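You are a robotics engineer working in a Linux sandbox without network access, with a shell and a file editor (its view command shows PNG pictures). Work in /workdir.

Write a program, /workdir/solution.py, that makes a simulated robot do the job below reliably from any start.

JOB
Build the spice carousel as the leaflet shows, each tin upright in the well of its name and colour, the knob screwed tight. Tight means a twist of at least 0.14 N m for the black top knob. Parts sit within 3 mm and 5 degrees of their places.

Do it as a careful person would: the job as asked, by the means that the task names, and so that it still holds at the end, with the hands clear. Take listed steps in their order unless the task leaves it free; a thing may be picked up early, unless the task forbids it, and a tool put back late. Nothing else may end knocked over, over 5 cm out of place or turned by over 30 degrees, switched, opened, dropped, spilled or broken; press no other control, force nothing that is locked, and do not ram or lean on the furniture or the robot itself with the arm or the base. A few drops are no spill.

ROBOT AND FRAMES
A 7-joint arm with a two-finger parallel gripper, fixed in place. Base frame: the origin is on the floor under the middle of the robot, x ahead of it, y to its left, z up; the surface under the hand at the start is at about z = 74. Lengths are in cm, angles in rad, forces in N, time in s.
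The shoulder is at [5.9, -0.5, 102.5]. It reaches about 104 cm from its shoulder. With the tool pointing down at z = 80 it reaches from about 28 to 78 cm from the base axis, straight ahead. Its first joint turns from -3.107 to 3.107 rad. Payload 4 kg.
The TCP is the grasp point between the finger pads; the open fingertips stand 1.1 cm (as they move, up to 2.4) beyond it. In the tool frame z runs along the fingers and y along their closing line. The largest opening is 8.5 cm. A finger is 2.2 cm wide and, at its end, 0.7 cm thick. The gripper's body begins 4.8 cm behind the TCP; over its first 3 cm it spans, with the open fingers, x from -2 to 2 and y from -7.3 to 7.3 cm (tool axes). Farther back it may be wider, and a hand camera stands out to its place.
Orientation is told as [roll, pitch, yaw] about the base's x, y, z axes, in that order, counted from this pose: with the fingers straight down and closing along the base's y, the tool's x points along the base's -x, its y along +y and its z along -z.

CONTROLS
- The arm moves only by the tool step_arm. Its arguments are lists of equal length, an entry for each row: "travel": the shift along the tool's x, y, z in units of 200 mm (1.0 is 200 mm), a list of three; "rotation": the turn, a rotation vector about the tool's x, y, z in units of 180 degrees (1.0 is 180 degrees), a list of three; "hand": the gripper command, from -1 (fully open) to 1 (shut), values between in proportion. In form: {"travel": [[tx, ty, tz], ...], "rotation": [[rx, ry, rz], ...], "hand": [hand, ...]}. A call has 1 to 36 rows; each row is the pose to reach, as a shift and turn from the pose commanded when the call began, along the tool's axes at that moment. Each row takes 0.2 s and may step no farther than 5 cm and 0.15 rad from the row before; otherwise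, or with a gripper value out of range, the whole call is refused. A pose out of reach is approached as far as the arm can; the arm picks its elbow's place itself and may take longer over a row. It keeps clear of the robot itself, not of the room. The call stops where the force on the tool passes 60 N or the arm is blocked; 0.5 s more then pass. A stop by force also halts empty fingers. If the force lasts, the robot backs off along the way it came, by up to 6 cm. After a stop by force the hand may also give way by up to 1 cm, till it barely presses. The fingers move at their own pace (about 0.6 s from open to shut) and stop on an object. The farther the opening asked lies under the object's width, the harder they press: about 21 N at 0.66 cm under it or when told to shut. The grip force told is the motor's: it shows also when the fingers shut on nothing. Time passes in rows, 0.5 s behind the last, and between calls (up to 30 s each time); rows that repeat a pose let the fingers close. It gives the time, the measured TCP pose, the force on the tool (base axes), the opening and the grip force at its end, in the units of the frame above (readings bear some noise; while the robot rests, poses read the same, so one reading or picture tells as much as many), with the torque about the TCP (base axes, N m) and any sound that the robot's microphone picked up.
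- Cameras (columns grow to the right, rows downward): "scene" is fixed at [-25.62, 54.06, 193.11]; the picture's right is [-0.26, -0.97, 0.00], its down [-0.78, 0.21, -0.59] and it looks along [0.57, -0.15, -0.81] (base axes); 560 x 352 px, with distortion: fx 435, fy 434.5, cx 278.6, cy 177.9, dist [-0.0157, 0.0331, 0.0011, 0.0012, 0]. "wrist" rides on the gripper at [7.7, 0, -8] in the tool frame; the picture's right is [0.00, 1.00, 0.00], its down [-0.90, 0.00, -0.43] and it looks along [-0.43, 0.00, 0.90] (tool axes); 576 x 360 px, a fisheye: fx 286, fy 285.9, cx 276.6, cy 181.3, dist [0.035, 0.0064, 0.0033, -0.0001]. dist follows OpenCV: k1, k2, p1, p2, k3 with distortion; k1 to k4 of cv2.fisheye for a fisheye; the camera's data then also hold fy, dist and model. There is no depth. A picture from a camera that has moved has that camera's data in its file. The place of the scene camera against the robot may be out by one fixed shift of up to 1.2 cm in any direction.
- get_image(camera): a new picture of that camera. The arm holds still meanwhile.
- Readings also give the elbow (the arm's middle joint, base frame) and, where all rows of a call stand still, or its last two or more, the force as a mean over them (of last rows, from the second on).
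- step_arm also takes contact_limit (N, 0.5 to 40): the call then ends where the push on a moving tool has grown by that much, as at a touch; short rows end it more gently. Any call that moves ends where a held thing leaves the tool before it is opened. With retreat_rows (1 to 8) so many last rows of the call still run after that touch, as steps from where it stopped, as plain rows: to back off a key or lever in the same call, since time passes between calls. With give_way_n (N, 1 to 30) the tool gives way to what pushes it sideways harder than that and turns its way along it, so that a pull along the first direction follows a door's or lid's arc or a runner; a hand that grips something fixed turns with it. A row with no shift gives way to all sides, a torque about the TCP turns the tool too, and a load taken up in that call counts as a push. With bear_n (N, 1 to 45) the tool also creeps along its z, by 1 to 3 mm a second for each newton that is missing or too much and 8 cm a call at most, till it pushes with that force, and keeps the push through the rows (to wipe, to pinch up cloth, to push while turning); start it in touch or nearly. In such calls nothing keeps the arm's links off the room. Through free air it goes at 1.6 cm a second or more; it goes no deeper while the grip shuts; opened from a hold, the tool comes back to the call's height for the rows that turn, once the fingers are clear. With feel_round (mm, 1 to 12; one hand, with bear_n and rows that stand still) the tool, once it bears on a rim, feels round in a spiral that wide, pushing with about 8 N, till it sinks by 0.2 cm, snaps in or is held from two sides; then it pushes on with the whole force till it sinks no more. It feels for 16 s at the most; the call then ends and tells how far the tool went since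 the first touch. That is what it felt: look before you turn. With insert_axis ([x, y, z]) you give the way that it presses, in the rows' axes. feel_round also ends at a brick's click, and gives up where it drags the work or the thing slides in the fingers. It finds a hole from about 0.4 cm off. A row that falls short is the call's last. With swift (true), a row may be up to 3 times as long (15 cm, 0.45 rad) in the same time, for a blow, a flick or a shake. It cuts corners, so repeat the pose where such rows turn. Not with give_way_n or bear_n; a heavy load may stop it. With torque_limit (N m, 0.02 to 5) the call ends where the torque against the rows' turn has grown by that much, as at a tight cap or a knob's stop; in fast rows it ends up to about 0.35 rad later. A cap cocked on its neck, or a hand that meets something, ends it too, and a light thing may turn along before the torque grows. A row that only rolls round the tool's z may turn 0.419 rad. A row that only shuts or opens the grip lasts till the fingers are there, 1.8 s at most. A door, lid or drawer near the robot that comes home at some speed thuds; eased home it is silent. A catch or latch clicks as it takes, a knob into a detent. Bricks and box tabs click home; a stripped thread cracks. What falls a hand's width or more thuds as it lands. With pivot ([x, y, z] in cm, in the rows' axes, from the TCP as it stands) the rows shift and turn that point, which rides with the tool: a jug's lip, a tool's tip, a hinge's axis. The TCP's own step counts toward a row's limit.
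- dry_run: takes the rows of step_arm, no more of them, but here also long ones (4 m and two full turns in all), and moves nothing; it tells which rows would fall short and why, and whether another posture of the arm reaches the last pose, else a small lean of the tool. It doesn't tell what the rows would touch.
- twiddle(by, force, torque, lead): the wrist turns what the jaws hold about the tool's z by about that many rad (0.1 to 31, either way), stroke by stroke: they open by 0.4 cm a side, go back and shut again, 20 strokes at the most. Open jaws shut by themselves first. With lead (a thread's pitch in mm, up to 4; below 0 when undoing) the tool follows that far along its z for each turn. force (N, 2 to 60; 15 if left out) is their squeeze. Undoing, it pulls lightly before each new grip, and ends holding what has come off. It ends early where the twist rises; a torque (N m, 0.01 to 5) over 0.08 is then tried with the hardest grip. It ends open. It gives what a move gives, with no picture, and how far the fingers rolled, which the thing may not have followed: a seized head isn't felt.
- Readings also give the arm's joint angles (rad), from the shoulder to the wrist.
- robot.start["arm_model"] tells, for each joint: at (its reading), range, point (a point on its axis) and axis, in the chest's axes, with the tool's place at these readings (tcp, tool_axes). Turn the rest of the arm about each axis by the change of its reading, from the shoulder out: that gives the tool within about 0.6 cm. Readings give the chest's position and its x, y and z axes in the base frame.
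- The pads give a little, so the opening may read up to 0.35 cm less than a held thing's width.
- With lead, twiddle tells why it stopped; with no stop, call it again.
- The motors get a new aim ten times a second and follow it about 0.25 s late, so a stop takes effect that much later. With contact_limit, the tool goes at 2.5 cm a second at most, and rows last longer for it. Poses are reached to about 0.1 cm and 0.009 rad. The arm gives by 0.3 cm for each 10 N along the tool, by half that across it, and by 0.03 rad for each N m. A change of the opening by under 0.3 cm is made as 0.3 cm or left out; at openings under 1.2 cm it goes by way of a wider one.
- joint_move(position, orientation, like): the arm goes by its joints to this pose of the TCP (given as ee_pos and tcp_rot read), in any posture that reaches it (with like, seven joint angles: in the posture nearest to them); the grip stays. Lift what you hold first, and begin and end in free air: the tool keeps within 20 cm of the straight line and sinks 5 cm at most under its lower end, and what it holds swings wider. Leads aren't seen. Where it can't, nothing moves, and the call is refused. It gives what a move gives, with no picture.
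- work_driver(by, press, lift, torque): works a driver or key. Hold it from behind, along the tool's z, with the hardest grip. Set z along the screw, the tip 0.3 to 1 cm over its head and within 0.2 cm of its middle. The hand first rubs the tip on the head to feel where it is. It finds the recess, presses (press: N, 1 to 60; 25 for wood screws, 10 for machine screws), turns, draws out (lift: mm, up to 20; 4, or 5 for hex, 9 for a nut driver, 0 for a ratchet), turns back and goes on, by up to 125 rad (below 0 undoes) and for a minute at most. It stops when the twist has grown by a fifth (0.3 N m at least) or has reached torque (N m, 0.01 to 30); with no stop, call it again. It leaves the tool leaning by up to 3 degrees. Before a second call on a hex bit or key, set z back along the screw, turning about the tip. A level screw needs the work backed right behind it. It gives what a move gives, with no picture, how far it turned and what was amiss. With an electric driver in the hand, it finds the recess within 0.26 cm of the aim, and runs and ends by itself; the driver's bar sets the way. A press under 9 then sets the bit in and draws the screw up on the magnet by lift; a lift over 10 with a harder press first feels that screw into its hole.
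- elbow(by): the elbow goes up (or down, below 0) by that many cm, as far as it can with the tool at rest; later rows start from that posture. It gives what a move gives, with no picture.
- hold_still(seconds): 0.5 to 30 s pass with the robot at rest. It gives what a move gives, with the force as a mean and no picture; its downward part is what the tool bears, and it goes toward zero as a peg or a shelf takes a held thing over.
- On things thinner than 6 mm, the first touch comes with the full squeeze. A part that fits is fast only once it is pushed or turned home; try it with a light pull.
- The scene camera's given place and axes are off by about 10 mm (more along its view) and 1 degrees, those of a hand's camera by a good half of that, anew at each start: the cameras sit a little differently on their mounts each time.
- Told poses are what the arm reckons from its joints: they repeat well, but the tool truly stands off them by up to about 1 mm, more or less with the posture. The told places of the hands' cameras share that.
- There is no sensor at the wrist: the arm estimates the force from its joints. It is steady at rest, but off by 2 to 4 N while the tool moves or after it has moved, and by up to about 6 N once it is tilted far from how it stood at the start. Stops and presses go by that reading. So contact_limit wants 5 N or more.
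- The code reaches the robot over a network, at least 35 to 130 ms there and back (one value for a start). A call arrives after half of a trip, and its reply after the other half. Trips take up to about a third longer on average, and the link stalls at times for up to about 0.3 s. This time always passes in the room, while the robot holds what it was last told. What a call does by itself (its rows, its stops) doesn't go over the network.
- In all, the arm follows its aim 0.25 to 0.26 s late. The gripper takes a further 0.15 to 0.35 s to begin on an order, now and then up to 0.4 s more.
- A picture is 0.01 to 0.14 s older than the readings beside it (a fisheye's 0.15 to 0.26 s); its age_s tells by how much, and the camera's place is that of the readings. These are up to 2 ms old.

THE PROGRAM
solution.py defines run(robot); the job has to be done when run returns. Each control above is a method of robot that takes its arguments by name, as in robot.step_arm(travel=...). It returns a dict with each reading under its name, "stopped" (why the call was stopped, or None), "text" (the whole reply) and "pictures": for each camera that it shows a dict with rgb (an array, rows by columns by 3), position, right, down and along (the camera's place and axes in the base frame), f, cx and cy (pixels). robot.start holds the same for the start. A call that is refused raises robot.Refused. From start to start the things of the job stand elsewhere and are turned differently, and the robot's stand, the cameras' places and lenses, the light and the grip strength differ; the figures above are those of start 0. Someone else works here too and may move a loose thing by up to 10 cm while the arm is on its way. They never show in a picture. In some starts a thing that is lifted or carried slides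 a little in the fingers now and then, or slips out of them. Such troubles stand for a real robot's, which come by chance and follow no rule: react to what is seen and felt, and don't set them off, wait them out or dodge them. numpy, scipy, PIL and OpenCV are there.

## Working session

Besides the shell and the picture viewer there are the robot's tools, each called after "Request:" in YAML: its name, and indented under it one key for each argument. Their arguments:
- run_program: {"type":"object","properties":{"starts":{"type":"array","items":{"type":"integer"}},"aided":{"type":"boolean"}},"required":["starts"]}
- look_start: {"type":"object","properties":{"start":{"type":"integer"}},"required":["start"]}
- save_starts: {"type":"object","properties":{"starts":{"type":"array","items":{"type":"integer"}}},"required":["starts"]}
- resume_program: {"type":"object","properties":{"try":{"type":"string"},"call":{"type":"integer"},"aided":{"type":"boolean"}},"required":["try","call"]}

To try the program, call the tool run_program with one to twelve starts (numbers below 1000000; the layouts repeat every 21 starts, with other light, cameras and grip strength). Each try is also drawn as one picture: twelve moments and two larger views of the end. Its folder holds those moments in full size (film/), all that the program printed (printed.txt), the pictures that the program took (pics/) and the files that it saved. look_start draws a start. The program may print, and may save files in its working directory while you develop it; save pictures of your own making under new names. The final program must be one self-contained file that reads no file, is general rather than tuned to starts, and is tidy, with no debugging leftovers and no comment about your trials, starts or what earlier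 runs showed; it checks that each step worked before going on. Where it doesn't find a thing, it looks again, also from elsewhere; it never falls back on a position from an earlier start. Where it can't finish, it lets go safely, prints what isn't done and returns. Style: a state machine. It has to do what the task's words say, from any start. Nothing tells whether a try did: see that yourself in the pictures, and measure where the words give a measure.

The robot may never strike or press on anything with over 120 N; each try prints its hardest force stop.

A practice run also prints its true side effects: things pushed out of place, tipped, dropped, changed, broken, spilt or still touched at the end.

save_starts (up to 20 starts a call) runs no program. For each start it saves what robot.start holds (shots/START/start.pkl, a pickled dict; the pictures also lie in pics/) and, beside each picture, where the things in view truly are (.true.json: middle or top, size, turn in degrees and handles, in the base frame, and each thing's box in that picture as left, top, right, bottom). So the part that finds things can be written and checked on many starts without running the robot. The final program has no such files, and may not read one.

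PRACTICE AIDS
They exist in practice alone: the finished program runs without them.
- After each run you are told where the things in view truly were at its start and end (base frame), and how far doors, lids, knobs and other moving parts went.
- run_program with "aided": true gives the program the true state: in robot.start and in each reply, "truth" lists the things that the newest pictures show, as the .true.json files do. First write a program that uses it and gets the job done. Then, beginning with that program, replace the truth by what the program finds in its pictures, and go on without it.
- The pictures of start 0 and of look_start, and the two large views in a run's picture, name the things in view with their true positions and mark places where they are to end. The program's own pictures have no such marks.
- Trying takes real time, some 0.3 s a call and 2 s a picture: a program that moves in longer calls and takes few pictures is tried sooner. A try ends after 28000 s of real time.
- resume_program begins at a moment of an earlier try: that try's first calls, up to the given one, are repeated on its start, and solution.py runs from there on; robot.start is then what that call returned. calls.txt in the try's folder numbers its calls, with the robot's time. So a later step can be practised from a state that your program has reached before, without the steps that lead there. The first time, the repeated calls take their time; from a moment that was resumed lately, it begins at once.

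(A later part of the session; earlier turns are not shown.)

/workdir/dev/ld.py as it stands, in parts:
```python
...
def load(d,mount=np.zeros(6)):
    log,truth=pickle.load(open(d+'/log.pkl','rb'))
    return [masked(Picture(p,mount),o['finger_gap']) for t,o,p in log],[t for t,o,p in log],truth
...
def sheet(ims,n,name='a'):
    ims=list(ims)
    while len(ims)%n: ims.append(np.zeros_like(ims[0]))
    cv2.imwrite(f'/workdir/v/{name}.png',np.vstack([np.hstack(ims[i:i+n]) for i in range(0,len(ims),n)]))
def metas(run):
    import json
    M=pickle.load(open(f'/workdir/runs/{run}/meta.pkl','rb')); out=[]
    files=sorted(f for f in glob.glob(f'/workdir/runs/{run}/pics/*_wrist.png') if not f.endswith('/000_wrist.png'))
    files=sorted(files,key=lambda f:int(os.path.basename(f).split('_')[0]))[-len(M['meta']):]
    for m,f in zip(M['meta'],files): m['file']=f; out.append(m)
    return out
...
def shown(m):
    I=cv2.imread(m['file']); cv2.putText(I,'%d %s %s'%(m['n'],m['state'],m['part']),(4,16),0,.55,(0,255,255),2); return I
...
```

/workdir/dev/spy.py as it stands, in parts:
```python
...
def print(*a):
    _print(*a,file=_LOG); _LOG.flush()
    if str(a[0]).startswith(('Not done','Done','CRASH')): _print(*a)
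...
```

View /workdir/runs/017_start4/film.png

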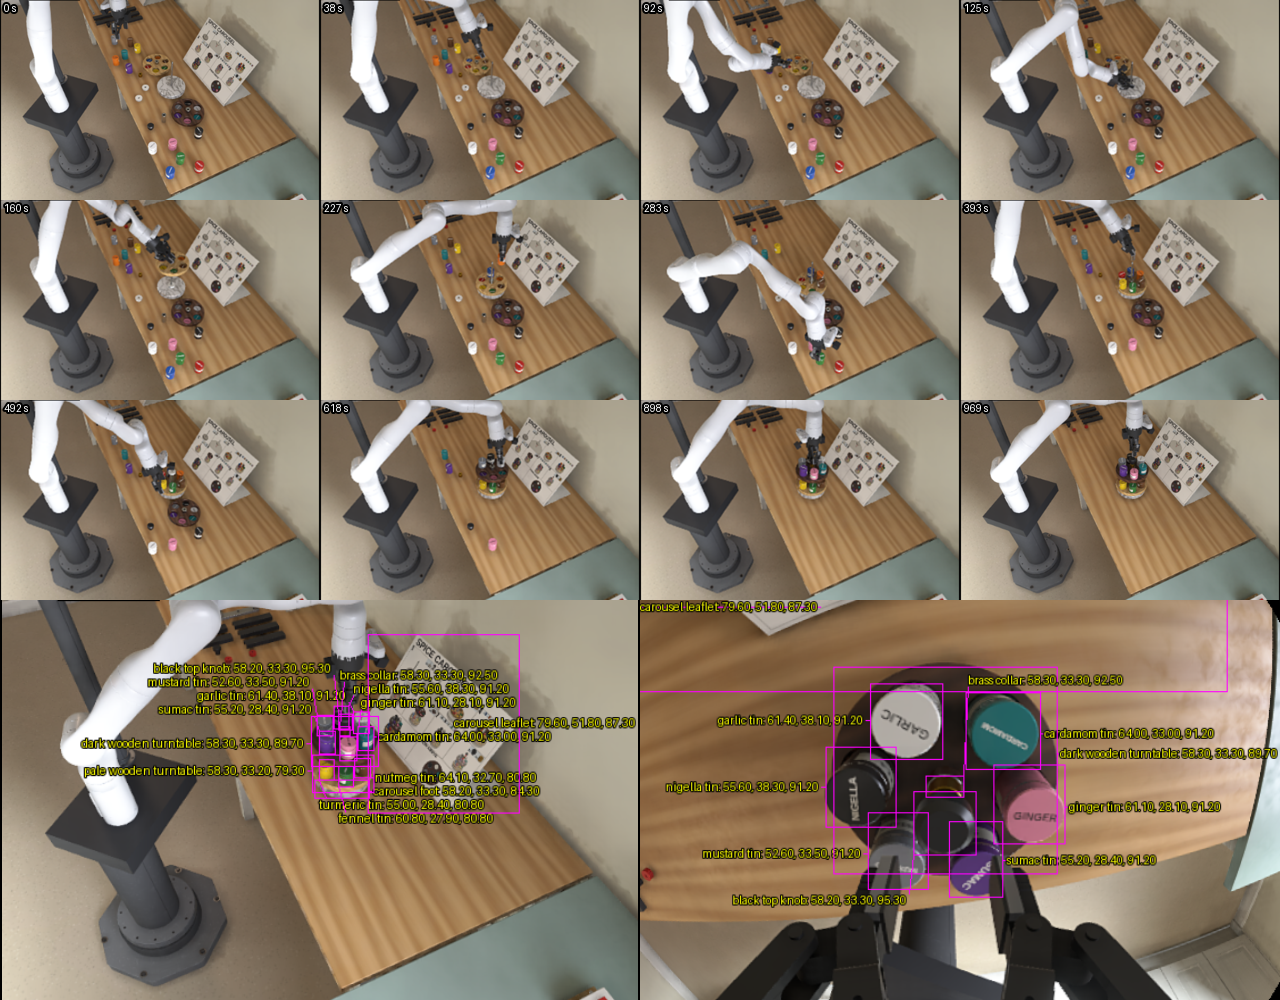

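```bash
cd /workdir && python3 - <<'E'
exec(open('/workdir/dev/ld.py').read())
r='017_start4'
T=pickle.load(open(f'runs/{r}/meta.pkl','rb'))['truths']
last=None
for n,ts in T:
    if n>470:
        x=[t for t in ts if 'knob' in t['name'] or 'collar' in t['name']]
        if x!=last: print(n,[{k:v for k,v in t.items() if k!='box'} for t in x])
        last=x
ms=[m for m in metas(r) if m['n']>=478]+[m for m in metas('017_start3') if m['n']>=488]
sheet([cv2.resize(shown(m)[110:330,150:370],None,fx=2,fy=2,interpolation=cv2.INTER_CUBIC) for m in ms],4); print([m['n'] for m in ms])
E
cat runs/017_start4/printed.txt | head; tail -5 runs/017_start4/calls.txt | cut -c1-300
```

```text
471 []
[478, 482, 488, 492, 495, 498, 501, 505, 489, 496]
Done in 958 s, 505 calls, fitted 19
501 965.1 s get_image
502 966.4 s step_arm
503 968.0 s step_arm
504 968.7 s step_arm
505 968.8 s get_image
```

View /workdir/v/a.png

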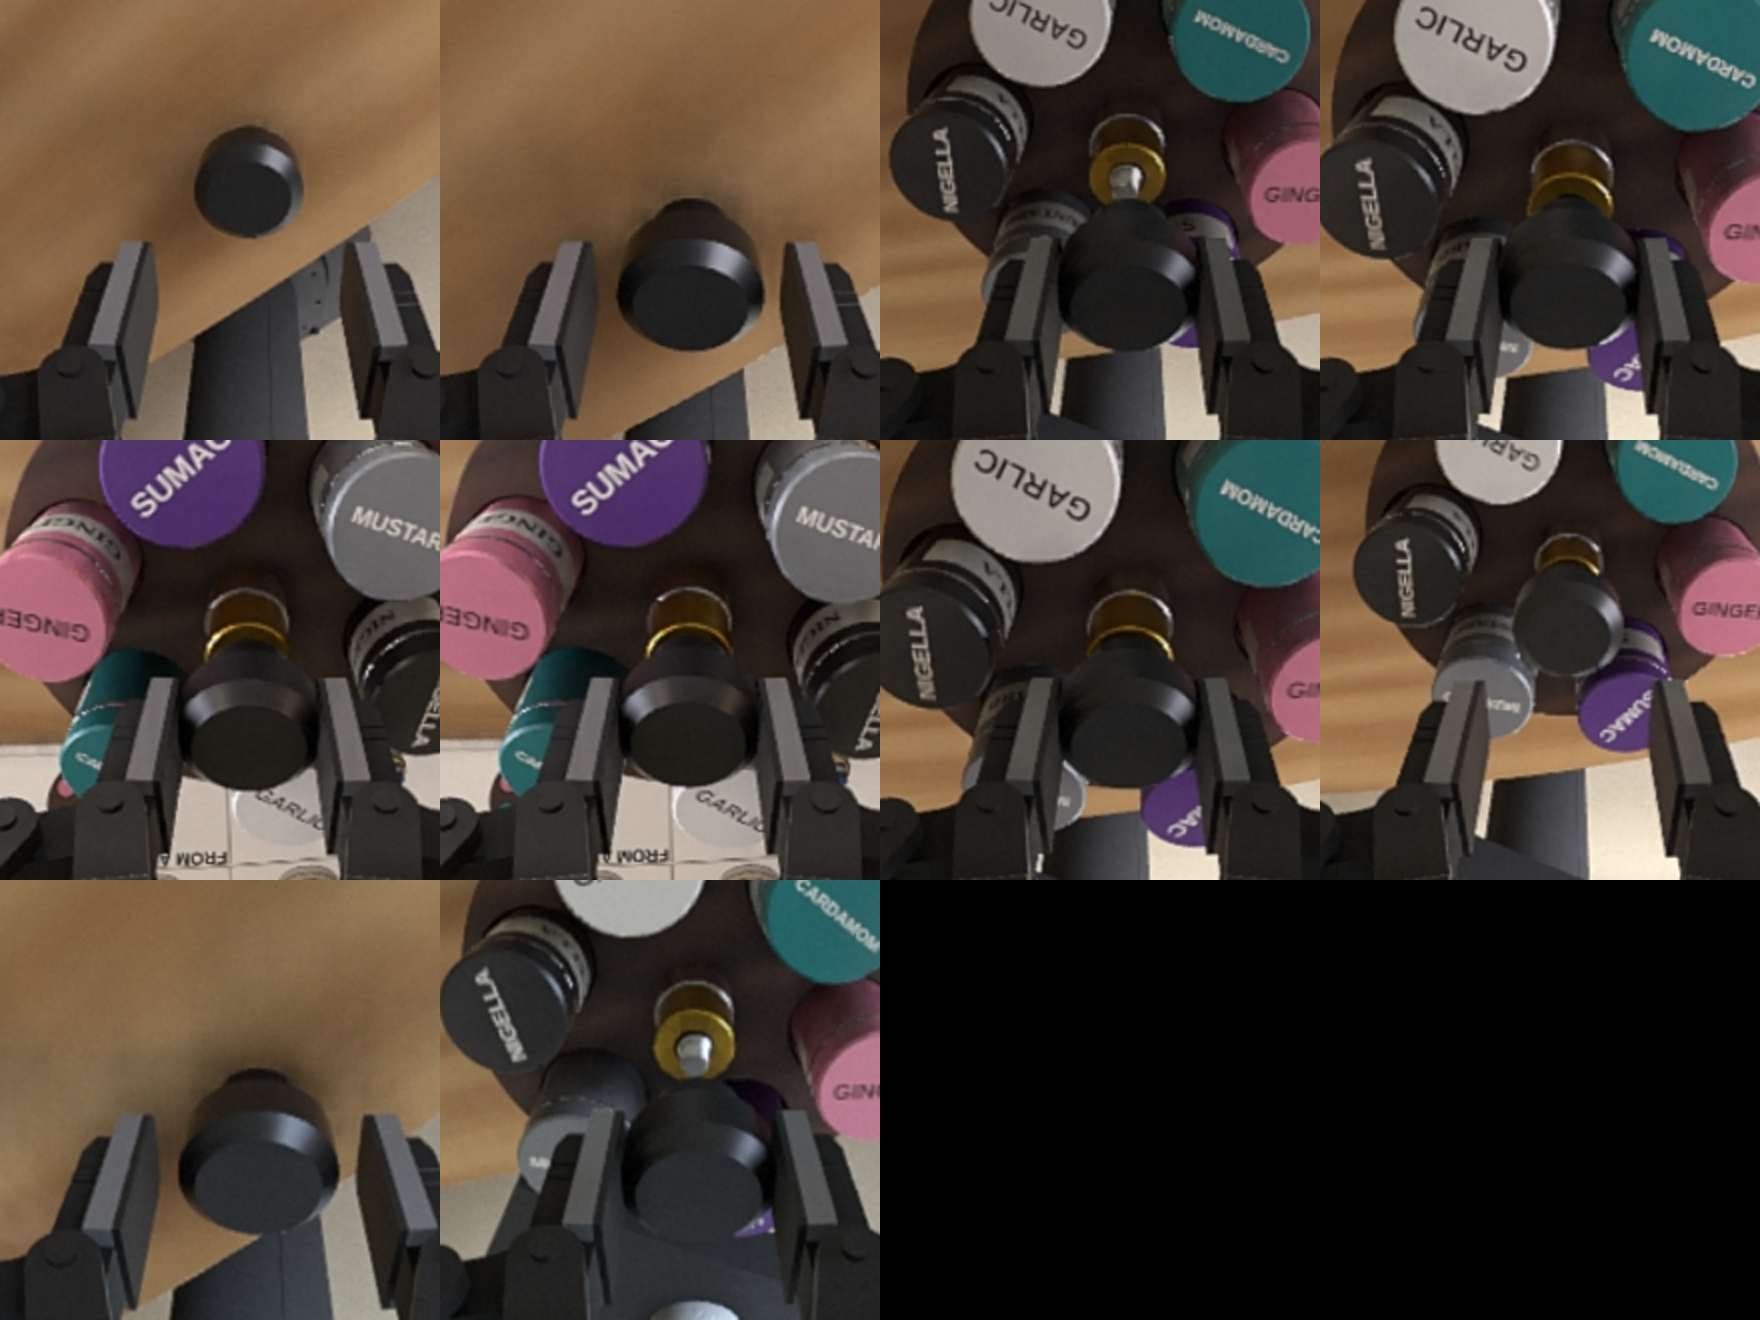

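```bash
cd /workdir && sed -n '/== carry.*fennel/,/== choose after #19/p' runs/017_start3/log.txt | cut -c1-330 | head -32; grep -E "^  (sight|hold|carousel|seated|confirm|set)" runs/017_start4/log.txt | sed 's/^  //' | awk '{printf "%s%s", $0, (/^confirm|^set/? "\n":" | ")}' | sed 's/  */ /g' | cut -c1-260
```

```text
== carry after #166 ('fennel', 0, '') 284s
   #167 joint_move  t308 [43.68 13.67 96.67] F [ 2.4  1.2 -1.7] gap 4.0 
   #168 joint_move  t310 [43.72 13.69 90.87] F [0.9 0.7 0.4] gap 4.0 
   #170 picture
  hold fennel [-0.04  0.04] 21 49
  carousel [ 0.04 -0.22 -0.  ] 124 202
== seat_tin after #171 ('fennel', 0, '') 291s
   #172 step_arm {'contact_limit': 7} t315 [43.73 13.46 85.76] F [1.3 1.3 0.6] gap 4.0 
   #173 step_arm {'contact_limit': 6} t317 [43.79 13.54 84.46] F [ 1.8  1.5 -1. ] gap 4.0 stopped in row 7: TOUCH
  seated 0.72
   #174 step_arm {'bear_n': 10, 'feel_round': 4} t334 [44.29 13.74 83.29] F [-0.9  1.4  9.4] gap 3.92 mean force: [1.37, 1.38, 7.4] | the tool went since the first touch: [0.53, 0.21, -0.44]
  felt -0.45
== confirm after #176 ('fennel', 0, '') 327s
   #178 picture
  confirm fennel [ 0.54  0.17 -0.  ] 39 49
== choose after #178  328s
== reach after #178 ('turmeric', 0, '') 328s
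trouble: no free path
== search after #179 ('turmeric', 0, '') 329s
   #180 REFUSED joint_move it found no way there; nothing moved
   #181 joint_move  t346 [30.66 39.93 99.54] F [ 2.2  0.  -0.3] gap 5.43 
   #181 REFUSED joint_move it found no way there; nothing moved
   #182 joint_move  t347 [ 16.77  48.83 100.56] F [1.9 0.2 1.1] gap 5.43 
   #182 REFUSED joint_move it found no way there; nothing moved
   #183 joint_move  t349 [  8.6   51.41 101.1 ] F [ 1.6 -0.1  1.3] gap 5.43 
   #183 REFUSED joint_move it found no way there; nothing moved
   #184 REFUSED joint_move it found no way there; nothing moved
   #187 picture
   #188 joint_move  t355 [10.54 52.75 95.81] F [0.3 1.5 0.4] gap 5.43 
   #190 picture
   #191 joint_move  t358 [ 5.28 41.81 95.83] F [0.8 1.7 1.6] gap 5.43 
   #193 picture
sight first ring [0.06 0.02 0. ] 81 81 | sight first ring [-0.05 -0.01 0. ] 73 80 | hold first ring [-0.1 -0.28] 45 80 | carousel [0. 0. 0.] 0 0 | seated first ring -0.26 | confirm first ring [ 0.11 -0.05 0. ] 71 85
sight pale [ 0.09 -0.07 -0. ] 134 179 | sight pale [0.01 0.02 0. ] 141 211 | hold pale [-0.12 0.07] 161 234 | carousel [0. 0. 0.] 0 0 | seated pale 0.02 | confirm pale [ 0.14 -0.02 -0. ] 103 126
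sight caraway [-0.03 0.09 0. ] 48 49 | sight caraway [-0.06 -0.02 0. ] 49 49 | hold caraway [-0.09 0.03] 39 49 | carousel [ 0.06 -0.14 0. ] 142 202 | seated -0.01 | confirm caraway [0.09 0.02 0. ] 40 49
sight mace [ 0.09 -0.06 0. ] 39 48 | sight mace [ 0. -0.05 -0. ] 43 48 | hold mace [-0.08 -0.02] 37 48 | carousel [-0.09 -0.05 -0.02] 140 193 | seated 0.01 | confirm mace [ 0.03 -0.01 -0. ] 43 49
sight nutmeg [ 0.09 -0.13 0. ] 40 48 | sight nutmeg [ 0.01 -0. -0. ] 36 47 | hold nutmeg [-0.02 0.07] 30 48 | carousel [ 0.07 0.01 -0.01] 136 270 | seated 0.07 | confirm nutmeg [ 0.14 0.05 -0. ] 32 49
sight fennel [-0.19 -0.02 -0. ] 40 48 | sight fennel [ 0.01 -0.01 0. ] 44 47 | hold fennel [-0.05 0.03] 41 47 | carousel [-0. -0.03 -0. ] 128 187 | seated 0.03 | confirm fennel [0.07 0.03 0. ] 42 49
sight turmeric [ 0.03 -0.09 0. ] 38 48 | sight turmeric [-0.04 0.01 -0. ] 38 48 | hold turmeric [-0.1 -0.02] 40 49 | carousel [-0.11 -0.05 0.01] 83 143 | seated 0.02 | confirm turmeric [ 0.06 -0.06 -0. ] 37 49
sight chilli [-0.11 0.04 0. ] 37 50 | sight chilli [-0.02 -0. -0. ] 41 49 | hold chilli [-0.1 0.01] 39 51 | carousel [0.03 0.08 0.03] 57 64 | seated 0.05 | confirm chilli [ 0.14 0.02 -0. ] 34 51
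sight sleeve [-0.15 0.13 -0. ] 57 72 | sight sleeve [-0.02 0.03 -0. ] 52 72 | hold sleeve [-0.13 0.01] 55 73 | carousel [ 0.09 -0.04 -0.01] 110 116 | seated sleeve -0.01 | confirm sleeve [0.02 0.18 0. ] 53 78
sight second ring [-0.1 -0. -0. ] 86 87 | sight second ring [-0.01 -0.01 -0. ] 80 83 | hold second ring [-0.13 -0.25] 61 83 | carousel [ 0.09 -0.02 -0. ] 98 105 | seated second ring 0.11 | confirm second ring [-0.08 0.07 0. ] 74 90
sight dark [-0.18 0.05 0.01] 169 345 | sight dark [ 0. -0.05 -0.02] 110 278 | sight dark [-0.08 -0.01 0.02] 177 349 | sight dark [ 0.01 -0.04 -0.02] 113 279 | hold dark [-0.1 0.05] 136 283 | carousel [0. 0. 0.] 0 0 | seated dark 0.14 | confirm dark [-0.1 0.1 0
sight mustard [ 0.03 -0.13 -0. ] 38 49 | sight mustard [-0.01 -0.02 0. ] 41 49 | hold mustard [-0.07 0.06] 35 49 | carousel [-0.06 -0.03 0.01] 210 401 | seated -0.02 | confirm mustard [-0.06 -0.03 0. ] 32 49
sight nigella [-0.06 -0.04 -0. ] 45 49 | sight nigella [ 0.02 -0.01 0. ] 45 49 | hold nigella [-0.1 0.02] 37 49 | carousel [0.07 0.07 0.04] 107 177 | seated 0.04 | confirm nigella [-0.19 0.11 -0. ] 26 49
sight garlic [-0.07 -0. 0. ] 48 49 | sight garlic [-0.03 0. -0. ] 46 48 | hold garlic [-0.1 -0.26] 30 47 | carousel [-0.12 -0.08 -0.01] 114 168 | seated -0.11 | confirm garlic [-0.04 0.11 0. ] 41 49
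sight cardamom [ 0.07 -0.03 -0. ] 43 49 | sight cardamom [ 0.01 -0.01 0. ] 45 48 | hold cardamom [-0.07 0.04] 33 47 | carousel [-0.14 0.12 -0.01] 122 169 | seated 0.16 | confirm cardamom [-0.11 0.15 -0. ] 35 49
sight ginger [-0.14 0.05 -0. ] 38 47 | sight ginger [-0.02 0.01 -0. ] 36 47 | hold ginger [-0.1 -0.01] 38 47 | carousel [ 0.14 -0.04 -0.01] 85 151 | seated 0.12 | confirm ginger [0.09 0.02 0. ] 39 48
sight sumac [ 0.07 -0.06 -0. ] 42 47 | sight sumac [ 0.01 -0.02 -0. ] 46 47 | hold sumac [-0.09 -0.02] 37 47 | carousel [-0.12 0.14 0.04] 82 104 | seated 0.13 | confirm sumac [-0.07 0.01 0. ] 35 49
sight collar [-0.06 -0.1 -0. ] 67 68 | sight collar [ 0.02 -0.01 -0. ] 54 68 | hold collar [-0.09 -0.01] 50 68 | carousel [-0.08 -0.13 -0. ] 82 120 | seated collar 0.08 | confirm collar [-0.01 0.06 0. ] 37 68
sight knob [-0.2 0.05 0. ] 25 43 | sight knob [-0.03 -0.06 0. ] 18 43 | hold knob [ 0.01 -0.02] 19 43 | carousel [-0.08 -0.1 -0. ] 79 117 | confirm knob [-0.12 0.21 0. ] 22 43
```

```bash
cd /workdir && wc -l src/*.py dev/*.py && cat src/a_base.py src/b_arm.py
```

```text
  111 src/a_base.py
  133 src/b_arm.py
  222 src/c_pic.py
  180 src/d_find.py
  136 src/e_bench.py
  235 src/f_plan.py
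  287 src/g_job.py
   51 dev/arm0.py
   66 dev/base.py
   11 dev/build.py
   35 dev/collect.py
   26 dev/exp1.py
   27 dev/exp2.py
   17 dev/hand.py
   28 dev/kin.py
   27 dev/ld.py
    4 dev/show.py
   25 dev/simplan.py
   15 dev/slides.py
   78 dev/spy.py
    9 dev/st.py
   28 dev/vis0.py
 1751 total
"""Builds the spice carousel in the leaflet's order. Lengths are in cm, angles in rad."""
from copy import copy
from dataclasses import dataclass, field
from itertools import product

import cv2
import numpy as np
from scipy import ndimage
from scipy.optimize import least_squares, linear_sum_assignment
from scipy.spatial import Delaunay
from scipy.spatial.transform import Rotation

# ---------------------------------------------------------------- the kit

TABLE = 74.0
UP = np.array([0.0, 0.0, 1.0])
FOOT_RADIUS, FOOT_TOP = 7.9, TABLE + 2.5
POST_RADIUS, POST_TOP, BORE_RADIUS = 0.5, TABLE + 20.6, 0.53
PLATE_RADIUS, PLATE_HEIGHT = 8.67, 1.6
WELL_CIRCLE, WELL_RADIUS, WELL_FLOOR = 5.8, 2.1, 0.55
LEAFLET_WIDTH, LEAFLET_SETBACK, LEAFLET_HEIGHT = 42.5, 15.5, 26.5


@dataclass(frozen=True)
class Shape:
    radius: float       # of the cylinder that the fingers take
    height: float
    tips: float         # height of the fingertips over the part's base in a grasp
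    contact: float      # height of the middle of the contact
    rim: tuple          # radius and height of the edge that outlines its top
    heel: tuple         # the same for the edge that outlines that cylinder's lower end
    face: tuple         # the radii between which its top shows its colour
    bored: bool = True


SHAPES = {
    "tin": Shape(2.0, 5.5, 3.4, 4.8, (1.97, 5.42), (1.96, 0.08), (1.0, 1.6), bored=False),
    "ring": Shape(2.0, 1.0, 0.15, 0.7, (1.99, 0.98), (1.99, 0.02), (0.9, 1.6)),
    "sleeve": Shape(1.2, 5.7, 3.3, 4.7, (1.2, 5.68), (1.2, 0.02), (0.75, 1.05)),
    "collar": Shape(1.2, 2.0, 0.4, 1.4, (1.2, 1.98), (1.2, 0.02), (0.7, 1.05)),
    "knob": Shape(1.6, 3.2, 1.5, 2.5, (1.58, 2.9), (1.58, 1.8), (0.2, 1.2), bored=False),
    "turntable": Shape(1.25, 3.6, 1.85, 2.9, (1.25, 3.6), (1.25, 1.6), (0.75, 1.05)),
}

# The wells of each turntable, clockwise as seen from above.
WELLS = {
    "pale": ("caraway", "mace", "nutmeg", "fennel", "turmeric", "chilli"),
    "dark": ("mustard", "nigella", "garlic", "cardamom", "ginger", "sumac"),
}

TINS = WELLS["pale"] + WELLS["dark"]

# What goes on the post, from the foot up, and the leaflet's order of work.
STACK = {"first ring": "ring", "pale": "turntable", "sleeve": "sleeve", "second ring": "ring",
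         "dark": "turntable", "collar": "collar", "knob": "knob"}
KINDS = {**STACK, **dict.fromkeys(TINS, "tin")}
SEATS = dict(zip(STACK, np.cumsum([FOOT_TOP] + [SHAPES[k].height for k in STACK.values()])))
STEPS = (("first ring",), ("pale",), WELLS["pale"], ("sleeve",), ("second ring",),
         ("dark",), WELLS["dark"], ("collar",), ("knob",))

# The tint of each part's top against that of the bench round it.
TINTS = {
    "caraway": (-0.57, 0.79, -0.21), "mace": (0.35, -0.45, -0.14), "nutmeg": (0.06, 0.07, -0.35),
    "fennel": (-0.73, -0.15, -0.33), "turmeric": (-0.07, -0.87, 0.05), "chilli": (0.85, 0.25, -0.4),
    "mustard": (-0.23, 0.36, 0.08), "nigella": (-0.21, 0.33, -0.73), "garlic": (-0.22, 0.33, 0.5),
    "cardamom": (-1.03, 0.36, -0.2), "ginger": (0.17, 0.45, 0.3), "sumac": (0.13, 1.0, -0.2),
    "first ring": (-0.21, 0.31, 0.5), "second ring": (-0.21, 0.31, 0.5),
    "sleeve": (-0.21, 0.31, 0.0), "collar": (0.02, -0.5, -0.4), "knob": (-0.21, 0.34, -0.8),
}


class Trouble(Exception):
    """A step did not go as planned; the state machine decides what to try next."""


def wrap(angle):
    return (angle + np.pi) % (2 * np.pi) - np.pi


def heading(angle):
    angle = np.asarray(angle, float)
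    return np.stack([np.cos(angle), np.sin(angle), np.zeros_like(angle)], -1)


def bearing(vector):
    return np.arctan2(vector[1], vector[0])


def apart(a, b):
    return float(np.hypot(a[0] - b[0], a[1] - b[1]))


def at_height(point, z):
    return np.array([point[0], point[1], z], float)


def about_z(angle):
    c, s = np.cos(angle), np.sin(angle)
    return np.array([[c, -s, 0], [s, c, 0], [0, 0, 1.0]])


def about_y(angle):
    c, s = np.cos(angle), np.sin(angle)
    return np.array([[c, 0, s], [0, 1.0, 0], [-s, 0, c]])


def turn_between(a, b):
    """Rotation vector, in the axes of a, that takes a to b."""
    return Rotation.from_matrix(a.T @ b).as_rotvec()


# ---------------------------------------------------------------- the arm

AT_REST = np.diag([-1.0, 1.0, -1.0])
FULL_OPENING = 8.5
PAD_HALF_WIDTH = 1.1
CAMERA_PLACE = np.array([7.7, 0.0, -8.0])
CAMERA_TILT = np.radians(25.5)


def hand_axes(yaw, lean):
    """Tool axes with level jaws. The camera's side faces yaw; with lean over 0 it is on top."""
    return about_z(yaw) @ about_y(-lean) @ np.diag([1.0, -1.0, -1.0])


def fingertip(opening):
    """How far the fingertips stand beyond the TCP; the fingers swing on parallel links."""
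    return np.sqrt(5.7 ** 2 - (opening / 2 - 0.5) ** 2) - 3.2


class Arm:
    """Readings, kinematics and plain moves."""

    def __init__(self, robot):
        self.robot = robot
        self.command = -1.0
        self.note(robot.start)
        model = robot.start["arm_model"]
        joints = np.array(model["point"]) + robot.start["chest position"]
        tcp = np.array(model["tcp"]) + robot.start["chest position"]
        self.shoulder = at_height(joints[0], joints[1, 2])
        self.upper_arm = np.linalg.norm(joints[3] - joints[1])
        self.forearm = np.linalg.norm(joints[5] - joints[3])
        self.hand_length = np.linalg.norm(tcp - joints[5])
        self.limits = np.array(model["range"]) + [0.15, -0.15]

    @property
    def position(self):
        return np.array(self.reading["ee_pos"], float)

    @property
    def axes(self):
        return Rotation.from_euler("xyz", self.reading["tcp_rot"]).as_matrix() @ AT_REST

    @property
    def opening(self):
        return self.reading["finger_gap"]

    @property
    def joints(self):
        return np.array(self.reading["joint angles"], float)

    def azimuth(self, point):
        return bearing(np.asarray(point)[:2] - self.shoulder[:2])

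    def posture(self, position, axes, side=1):
        """Joint angles with the elbow upright and the wrist bent to a side; None near a limit."""
        a, b = self.upper_arm, self.forearm
        wrist = position - self.hand_length * axes[:, 2] - self.shoulder
        span = np.linalg.norm(wrist)
        bend = (span ** 2 - a * a - b * b) / (2 * a * b)
        if not -1 < bend < np.cos(0.3):
            return None
        q1, q4 = bearing(wrist), np.arccos(bend)
        q2 = np.arccos(wrist[2] / span) - np.arctan2(b * np.sin(q4), a + b * bend)
        rest = (about_z(q1) @ about_y(q2 + q4)).T @ axes @ np.diag([-1.0, -1.0, 1.0])
        q5, q6 = -bearing(rest[:2, 2]), np.arccos(np.clip(rest[2, 2], -1, 1))
        q7 = -np.arctan2(rest[2, 1], -rest[2, 0])
        if side < 0:
            q5, q6, q7 = wrap(q5 + np.pi), -q6, wrap(q7 + np.pi)
        q = np.array([q1, q2, 0.0, q4, q5, q6, q7])
        within = np.all(q > self.limits[:, 0]) and np.all(q < self.limits[:, 1])
        return q if within and abs(q6) > 0.25 else None

    def pose_at(self, q):
        """TCP, tool axes and elbow at the given joint angles."""
        axes = about_z(q[0]) @ about_y(q[1])
        elbow = self.shoulder + self.upper_arm * axes[:, 2]
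        axes = axes @ about_z(-q[2]) @ about_y(q[3])
        wrist = elbow + self.forearm * axes[:, 2]
        axes = axes @ about_z(-q[4]) @ about_y(q[5]) @ about_z(np.pi - q[6])
        return wrist + self.hand_length * axes[:, 2], axes, elbow

    def note(self, reading, aim=None):
        """Takes in a reply and tells why it stopped. Rows count from the pose last commanded."""
        self.reading = reading
        reached = (aim and np.linalg.norm(aim[0] - self.position) < 0.16
                   and np.linalg.norm(turn_between(aim[1], self.axes)) < 0.013)
        self.aim = aim if reached else (self.position, self.axes)
        return reading["stopped"]

    def follow(self, poses, **options):
        """Runs through the poses as rows; tells whether the arm was stopped on the way."""
        origin, axes = self.aim
        return self.note(self.robot.step_arm(
            travel=[(axes.T @ (p - origin) / 20).tolist() for p, _ in poses],
            rotation=[(turn_between(axes, a) / np.pi).tolist() for _, a in poses],
            hand=[self.command] * len(poses), **options), poses[-1])

    def glide(self, position, axes=None, step=3.0, **options):
        """A straight move; tells whether the arm was stopped on the way."""
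        origin, start = self.aim
        turn = np.zeros(3) if axes is None else turn_between(start, axes)
        rows = max(np.linalg.norm(position - origin) / step, np.linalg.norm(turn) / 0.12, 1)
        rows = min(int(np.ceil(rows)), 35)
        shares = list(np.arange(1, rows + 1) / rows) + [1.0]
        return self.follow([(origin + (position - origin) * share,
                             start @ Rotation.from_rotvec(turn * share).as_matrix())
                            for share in shares], **options)

    def rise(self, height, step=1.5, **options):
        return self.glide(self.aim[0] + height * UP, step=step, **options)

    def swing(self, q, pose=None):
        """A move by the joints, in halves where it is refused; tells whether it was stopped."""
        position, axes = pose or self.pose_at(q)[:2]
        angles = Rotation.from_matrix(axes @ AT_REST.T).as_euler("xyz")
        try:
            return self.note(self.robot.joint_move(
                position=position.tolist(), orientation=angles.tolist(), like=q.tolist()),
                (position, axes))
        except self.robot.Refused:
            if np.abs(q - self.joints).max() < 0.3:
                return self.glide(position, axes)
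            return self.swing((self.joints + q) / 2) or self.swing(q, pose)

    def set_opening(self, opening):
        self.command = float(np.clip(1 - 2 * opening / FULL_OPENING, -1, 1))
        self.follow([self.aim] * 2)

    def feel_for_hole(self):
        """Bears down lightly and feels round until what the hand holds sinks in."""
        self.follow([self.aim] * 3, bear_n=10, feel_round=4, insert_axis=(-self.axes[2]).tolist())
```

```bash
cd /workdir && cat src/c_pic.py
```

```text
# ---------------------------------------------------------------- pictures


def hand_boxes(opening):
    """The hand as boxes in tool axes, mirrored in y: lower and upper corners."""
    inner, tip = opening / 2, fingertip(opening)
    return np.array([
        [[-1.1, inner, tip - 3.8], [1.1, inner + 0.75, tip]],               # pad
        [[-0.8, inner, tip - 3.8], [0.8, inner + 1.3, tip - 0.8]],          # finger
        [[-1.9, max(inner - 1, 1.2), -4.8], [1.9, inner + 1.6, tip - 3.7]],  # inner link
        [[-1.5, inner, -4.8], [1.5, inner + 3.3, tip - 3.7]],               # outer link
        [[-1.5, 0, -9.0], [1.5, 5.7 + 0.19 * opening, -4.8]],
        [[-2.0, 0, -10.3], [2.0, 4.2, -4.8]],                               # palm
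        [[-3.0, 0, -10.3], [3.0, 3.3, -8.3]],
        [[-5.3, 0, -12.2], [-2.9, 1.6, -8.3]],                              # block on the back
        [[3.5, 0, -13.0], [7.0, 0.9, -10.0]],                               # bracket
        [[6.3, 0, -11.8], [9.4, 1.3, -8.3]],                                # camera
        [[3.0, 0, -18.0], [7.7, 4.8, -13.7]],                               # housing on the wrist
    ])


class Picture:
    """A picture of the wrist camera. mount corrects the camera's told place and axes."""

    def __init__(self, data, mount):
        self.rgb = cv2.GaussianBlur(data["rgb"].astype(np.float32), (0, 0), 0.6)
        self.focal = np.array([data["f"], data["fy"]])
        self.middle = np.array([data["cx"], data["cy"]])
        self.distortion = np.array(data["dist"], float)
        self.told_place = np.array(data["position"], float)
        self.told_axes = Rotation.from_matrix(
            np.array([data["right"], data["down"], data["along"]]).T).as_matrix()
        self.remount(mount)
        rows, columns = np.indices(self.rgb.shape[:2])
        self.clear = (np.hypot(columns - self.middle[0], rows - self.middle[1]) < 315).astype("u1")

    def remount(self, mount):
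        self.place = self.told_place + self.told_axes @ mount[:3]
        self.axes = self.told_axes @ Rotation.from_rotvec(mount[3:]).as_matrix()

    def hide(self, points):
        """Leaves out of account what lies behind a convex body."""
        cv2.fillConvexPoly(self.clear, cv2.convexHull(self.pixels(points).astype(np.int32)), 0)

    def without(self, *bodies):
        """A copy that leaves these convex bodies out of account as well."""
        other = copy(self)
        other.clear = self.clear.copy()
        for points in bodies:
            other.hide(points)
        return other

    def hide_fingers(self, opening):
        s, c = np.sin(CAMERA_TILT), np.cos(CAMERA_TILT)
        tool = self.told_axes @ np.array([[0, -c, -s], [1, 0, 0], [0, -s, c]]).T
        tcp = self.told_place - tool @ CAMERA_PLACE
        shares = np.indices((4, 4, 4)).reshape(3, -1).T / 3
        for low, high in hand_boxes(opening)[:6]:
            for side in (1, -1):
                points = (low - 0.1 + (high - low + 0.2) * shares) * [1, side, 1]
                self.hide(tcp + points @ tool.T)

    def pixels(self, points):
        local = (points - self.place) @ self.axes
        off_axis = np.hypot(local[..., 0], local[..., 1]) + 1e-9
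        angle = np.arctan2(off_axis, local[..., 2])
        bent = angle * np.polyval(np.append(self.distortion[::-1], 1), np.minimum(angle, 1.6) ** 2)
        return local[..., :2] * (bent / off_axis)[..., None] * self.focal + self.middle

    def colours(self, points):
        """The colours at a 2-D array of points, and whether each point is in plain sight."""
        where = self.pixels(points).astype(np.float32)
        rgb = cv2.remap(self.rgb, where, None, cv2.INTER_CUBIC, borderMode=cv2.BORDER_REPLICATE)
        return rgb, cv2.remap(self.clear, where, None, cv2.INTER_NEAREST) > 0

    def pixel_size(self, point):
        return np.linalg.norm(point - self.place) / self.focal[0]

    def edge_rays(self, circle, span):
        """Rays, in the camera's axes, through the strongest edge within span of a circle.
        Also gives the number of places at which an edge was due."""
        turns = np.linspace(0, 2 * np.pi, int(24 + 12 * circle.radius), endpoint=False)
        outward, sight = heading(turns) @ circle.axes.T, self.place - circle.centre
        facing = outward @ sight - circle.radius
        outward = outward[facing * circle.side > -0.02 * sight @ circle.axes[:, 2]]
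        if len(outward) < 4:
            return np.zeros((0, 3)), 0
        step = self.pixel_size(circle.centre) / 2
        count = int(span / step) + 3
        radii = circle.radius + step * np.arange(-count, count + 1)
        rgb, seen = self.colours(circle.centre + outward[:, None] * radii[None, :, None])
        slope = np.linalg.norm(rgb[:, 2:] - rgb[:, :-2], axis=2)
        peak = slope[:, 1:-1].argmax(1) + 1
        before, top, after = (slope[np.arange(len(peak)), peak + k] for k in (-1, 0, 1))
        found = seen.all(1) & (top > 5) & (top > before) & (top > after)
        shift = 0.5 * (after - before) / np.maximum(2 * top - before - after, 1e-6)
        points = circle.centre + outward * (radii[peak + 1] + shift * step)[:, None]
        return (points[found] - self.place) @ self.axes, int(seen.all(1).sum())

    def misses(self, rays, circle):
        """By how many pixels the rays pass outside the circle."""
        rays, eye = rays @ self.axes.T @ circle.axes, (self.place - circle.centre) @ circle.axes
        off = eye[:2] - rays[:, :2] * (eye[2] / rays[:, 2:])
        return (np.hypot(*off.T) - circle.radius) / self.pixel_size(circle.centre)


NEAR_SIDE, FAR_SIDE, ALL_ROUND = 1, -1, 0


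@dataclass
class Circle:
    """side tells which part of the circle shows as a clean edge."""
    centre: np.ndarray
    radius: float
    side: int
    axes: np.ndarray = field(default_factory=lambda: np.eye(3))


def well_centres(x, y, spin, z):
    return np.array([x, y, z]) + WELL_CIRCLE * heading(spin - np.arange(6) * np.pi / 3)


def foot_outline(pose):
    return [Circle(at_height(pose, FOOT_TOP), FOOT_RADIUS, FAR_SIDE)]


def part_outline(kind, base, axes=np.eye(3)):
    """The edges of a part. A turntable's first well lies along the first of the axes."""
    def circle(radius, height, side, offset=np.zeros(3)):
        return Circle(base + axes @ (offset + height * UP), radius, side, axes)

    shape = SHAPES[kind]
    if kind == "turntable":
        wells = well_centres(0, 0, 0, 0)
        return ([circle(PLATE_RADIUS, PLATE_HEIGHT, FAR_SIDE)]
                + [circle(WELL_RADIUS, PLATE_HEIGHT, NEAR_SIDE, well) for well in wells]
                + [circle(WELL_RADIUS - 0.05, WELL_FLOOR, FAR_SIDE, well) for well in wells])
    return ([circle(*shape.rim, FAR_SIDE), circle(*shape.heel, NEAR_SIDE)]
            + [circle(BORE_RADIUS, shape.height, ALL_ROUND)] * shape.bored)


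def turntable_outline(pose, base=TABLE):
    return part_outline("turntable", at_height(pose, base), about_z(pose[2]))


@dataclass
class Fit:
    pose: np.ndarray
    agreeing: int       # edges found on the outline
    due: int            # edges that should have shown

    @property
    def share(self):
        return self.agreeing / max(self.due, 15)


def fit_outline(pictures, outline, start, spans=(0.35, 0.15), firmness=1.0):
    """Moves outline(pose) onto the edges in the pictures; firmness holds it to the start."""
    fit = Fit(np.array(start, float), 0, 0)
    for span in spans:
        edges = [(picture, k, *picture.edge_rays(circle, span))
                 for picture in pictures for k, circle in enumerate(outline(fit.pose))]
        due = sum(edge[3] for edge in edges)
        if sum(len(edge[2]) for edge in edges) < 8:
            return Fit(np.array(start, float), 0, due)

        def misses(trial):
            circles = outline(trial)
            return np.concatenate([(trial - start) * firmness] + [
                picture.misses(rays, circles[k]) for picture, k, rays, _ in edges if len(rays)])

        best = least_squares(misses, fit.pose, loss="cauchy", f_scale=0.6, max_nfev=25)
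        fit = Fit(best.x, int(np.sum(np.abs(best.fun[len(start):]) < 1)), due)
    return fit


def best_fit(pictures, outline, starts, **options):
    """The best fit from several starts; the first of them is given a slight lead."""
    fits = [fit_outline(pictures, outline, np.array(start, float), **options) for start in starts]
    return max(fits, key=lambda fit: fit.share + 0.06 * (fit is fits[0]))


class Plan:
    """A level grid round a point, onto which pictures are laid."""

    def __init__(self, centre, half, pitch):
        self.pitch = pitch
        ticks = pitch * np.arange(-int(half / pitch), int(half / pitch) + 1)
        self.xy = np.stack(np.meshgrid(centre[0] + ticks, centre[1] + ticks, indexing="ij"), -1)

    def at(self, z):
        return np.dstack([self.xy, np.full(self.xy.shape[:2], z)])

    def lay(self, picture, z):
        return picture.colours(self.at(z))

    def roundness(self, picture, z, radius):
        """For each cell: how well edges run round it at this radius (up to 1), how much shows."""
        rgb, seen = self.lay(picture, z)
        rgb = cv2.GaussianBlur(np.log(np.maximum(rgb, 0) + 25), (0, 0), 0.8)
        dx, dy = np.gradient(rgb, axis=(0, 1))
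        energy = (dx * dx + dy * dy).sum(2) + 0.025 ** 2
        grain = [(dx * dx - dy * dy).sum(2) / energy * seen, 2 * (dx * dy).sum(2) / energy * seen]
        size = int(radius / self.pitch) + 3
        i, j = np.mgrid[-size:size + 1, -size:size + 1]
        band = np.exp(-0.5 * (np.hypot(i, j) - radius / self.pitch) ** 2 / 0.7 ** 2)
        band /= band.sum()
        twice = 2 * np.arctan2(j, i)

        def sweep(image, kernel):
            return cv2.filter2D(image.astype(np.float32), -1, kernel, borderType=cv2.BORDER_CONSTANT)

        score = sweep(grain[0], band * np.cos(twice)) + sweep(grain[1], band * np.sin(twice))
        return score, sweep(seen, band)

    def peaks(self, score, least, spacing):
        """Local maxima of a score, the best first, as (xy, score)."""
        highest = ndimage.maximum_filter(score, 2 * int(spacing / self.pitch) + 1)
        cells = np.argwhere((score == highest) & (score > least))
        return sorted(((self.xy[i, j], float(score[i, j])) for i, j in cells), key=lambda p: -p[1])
```

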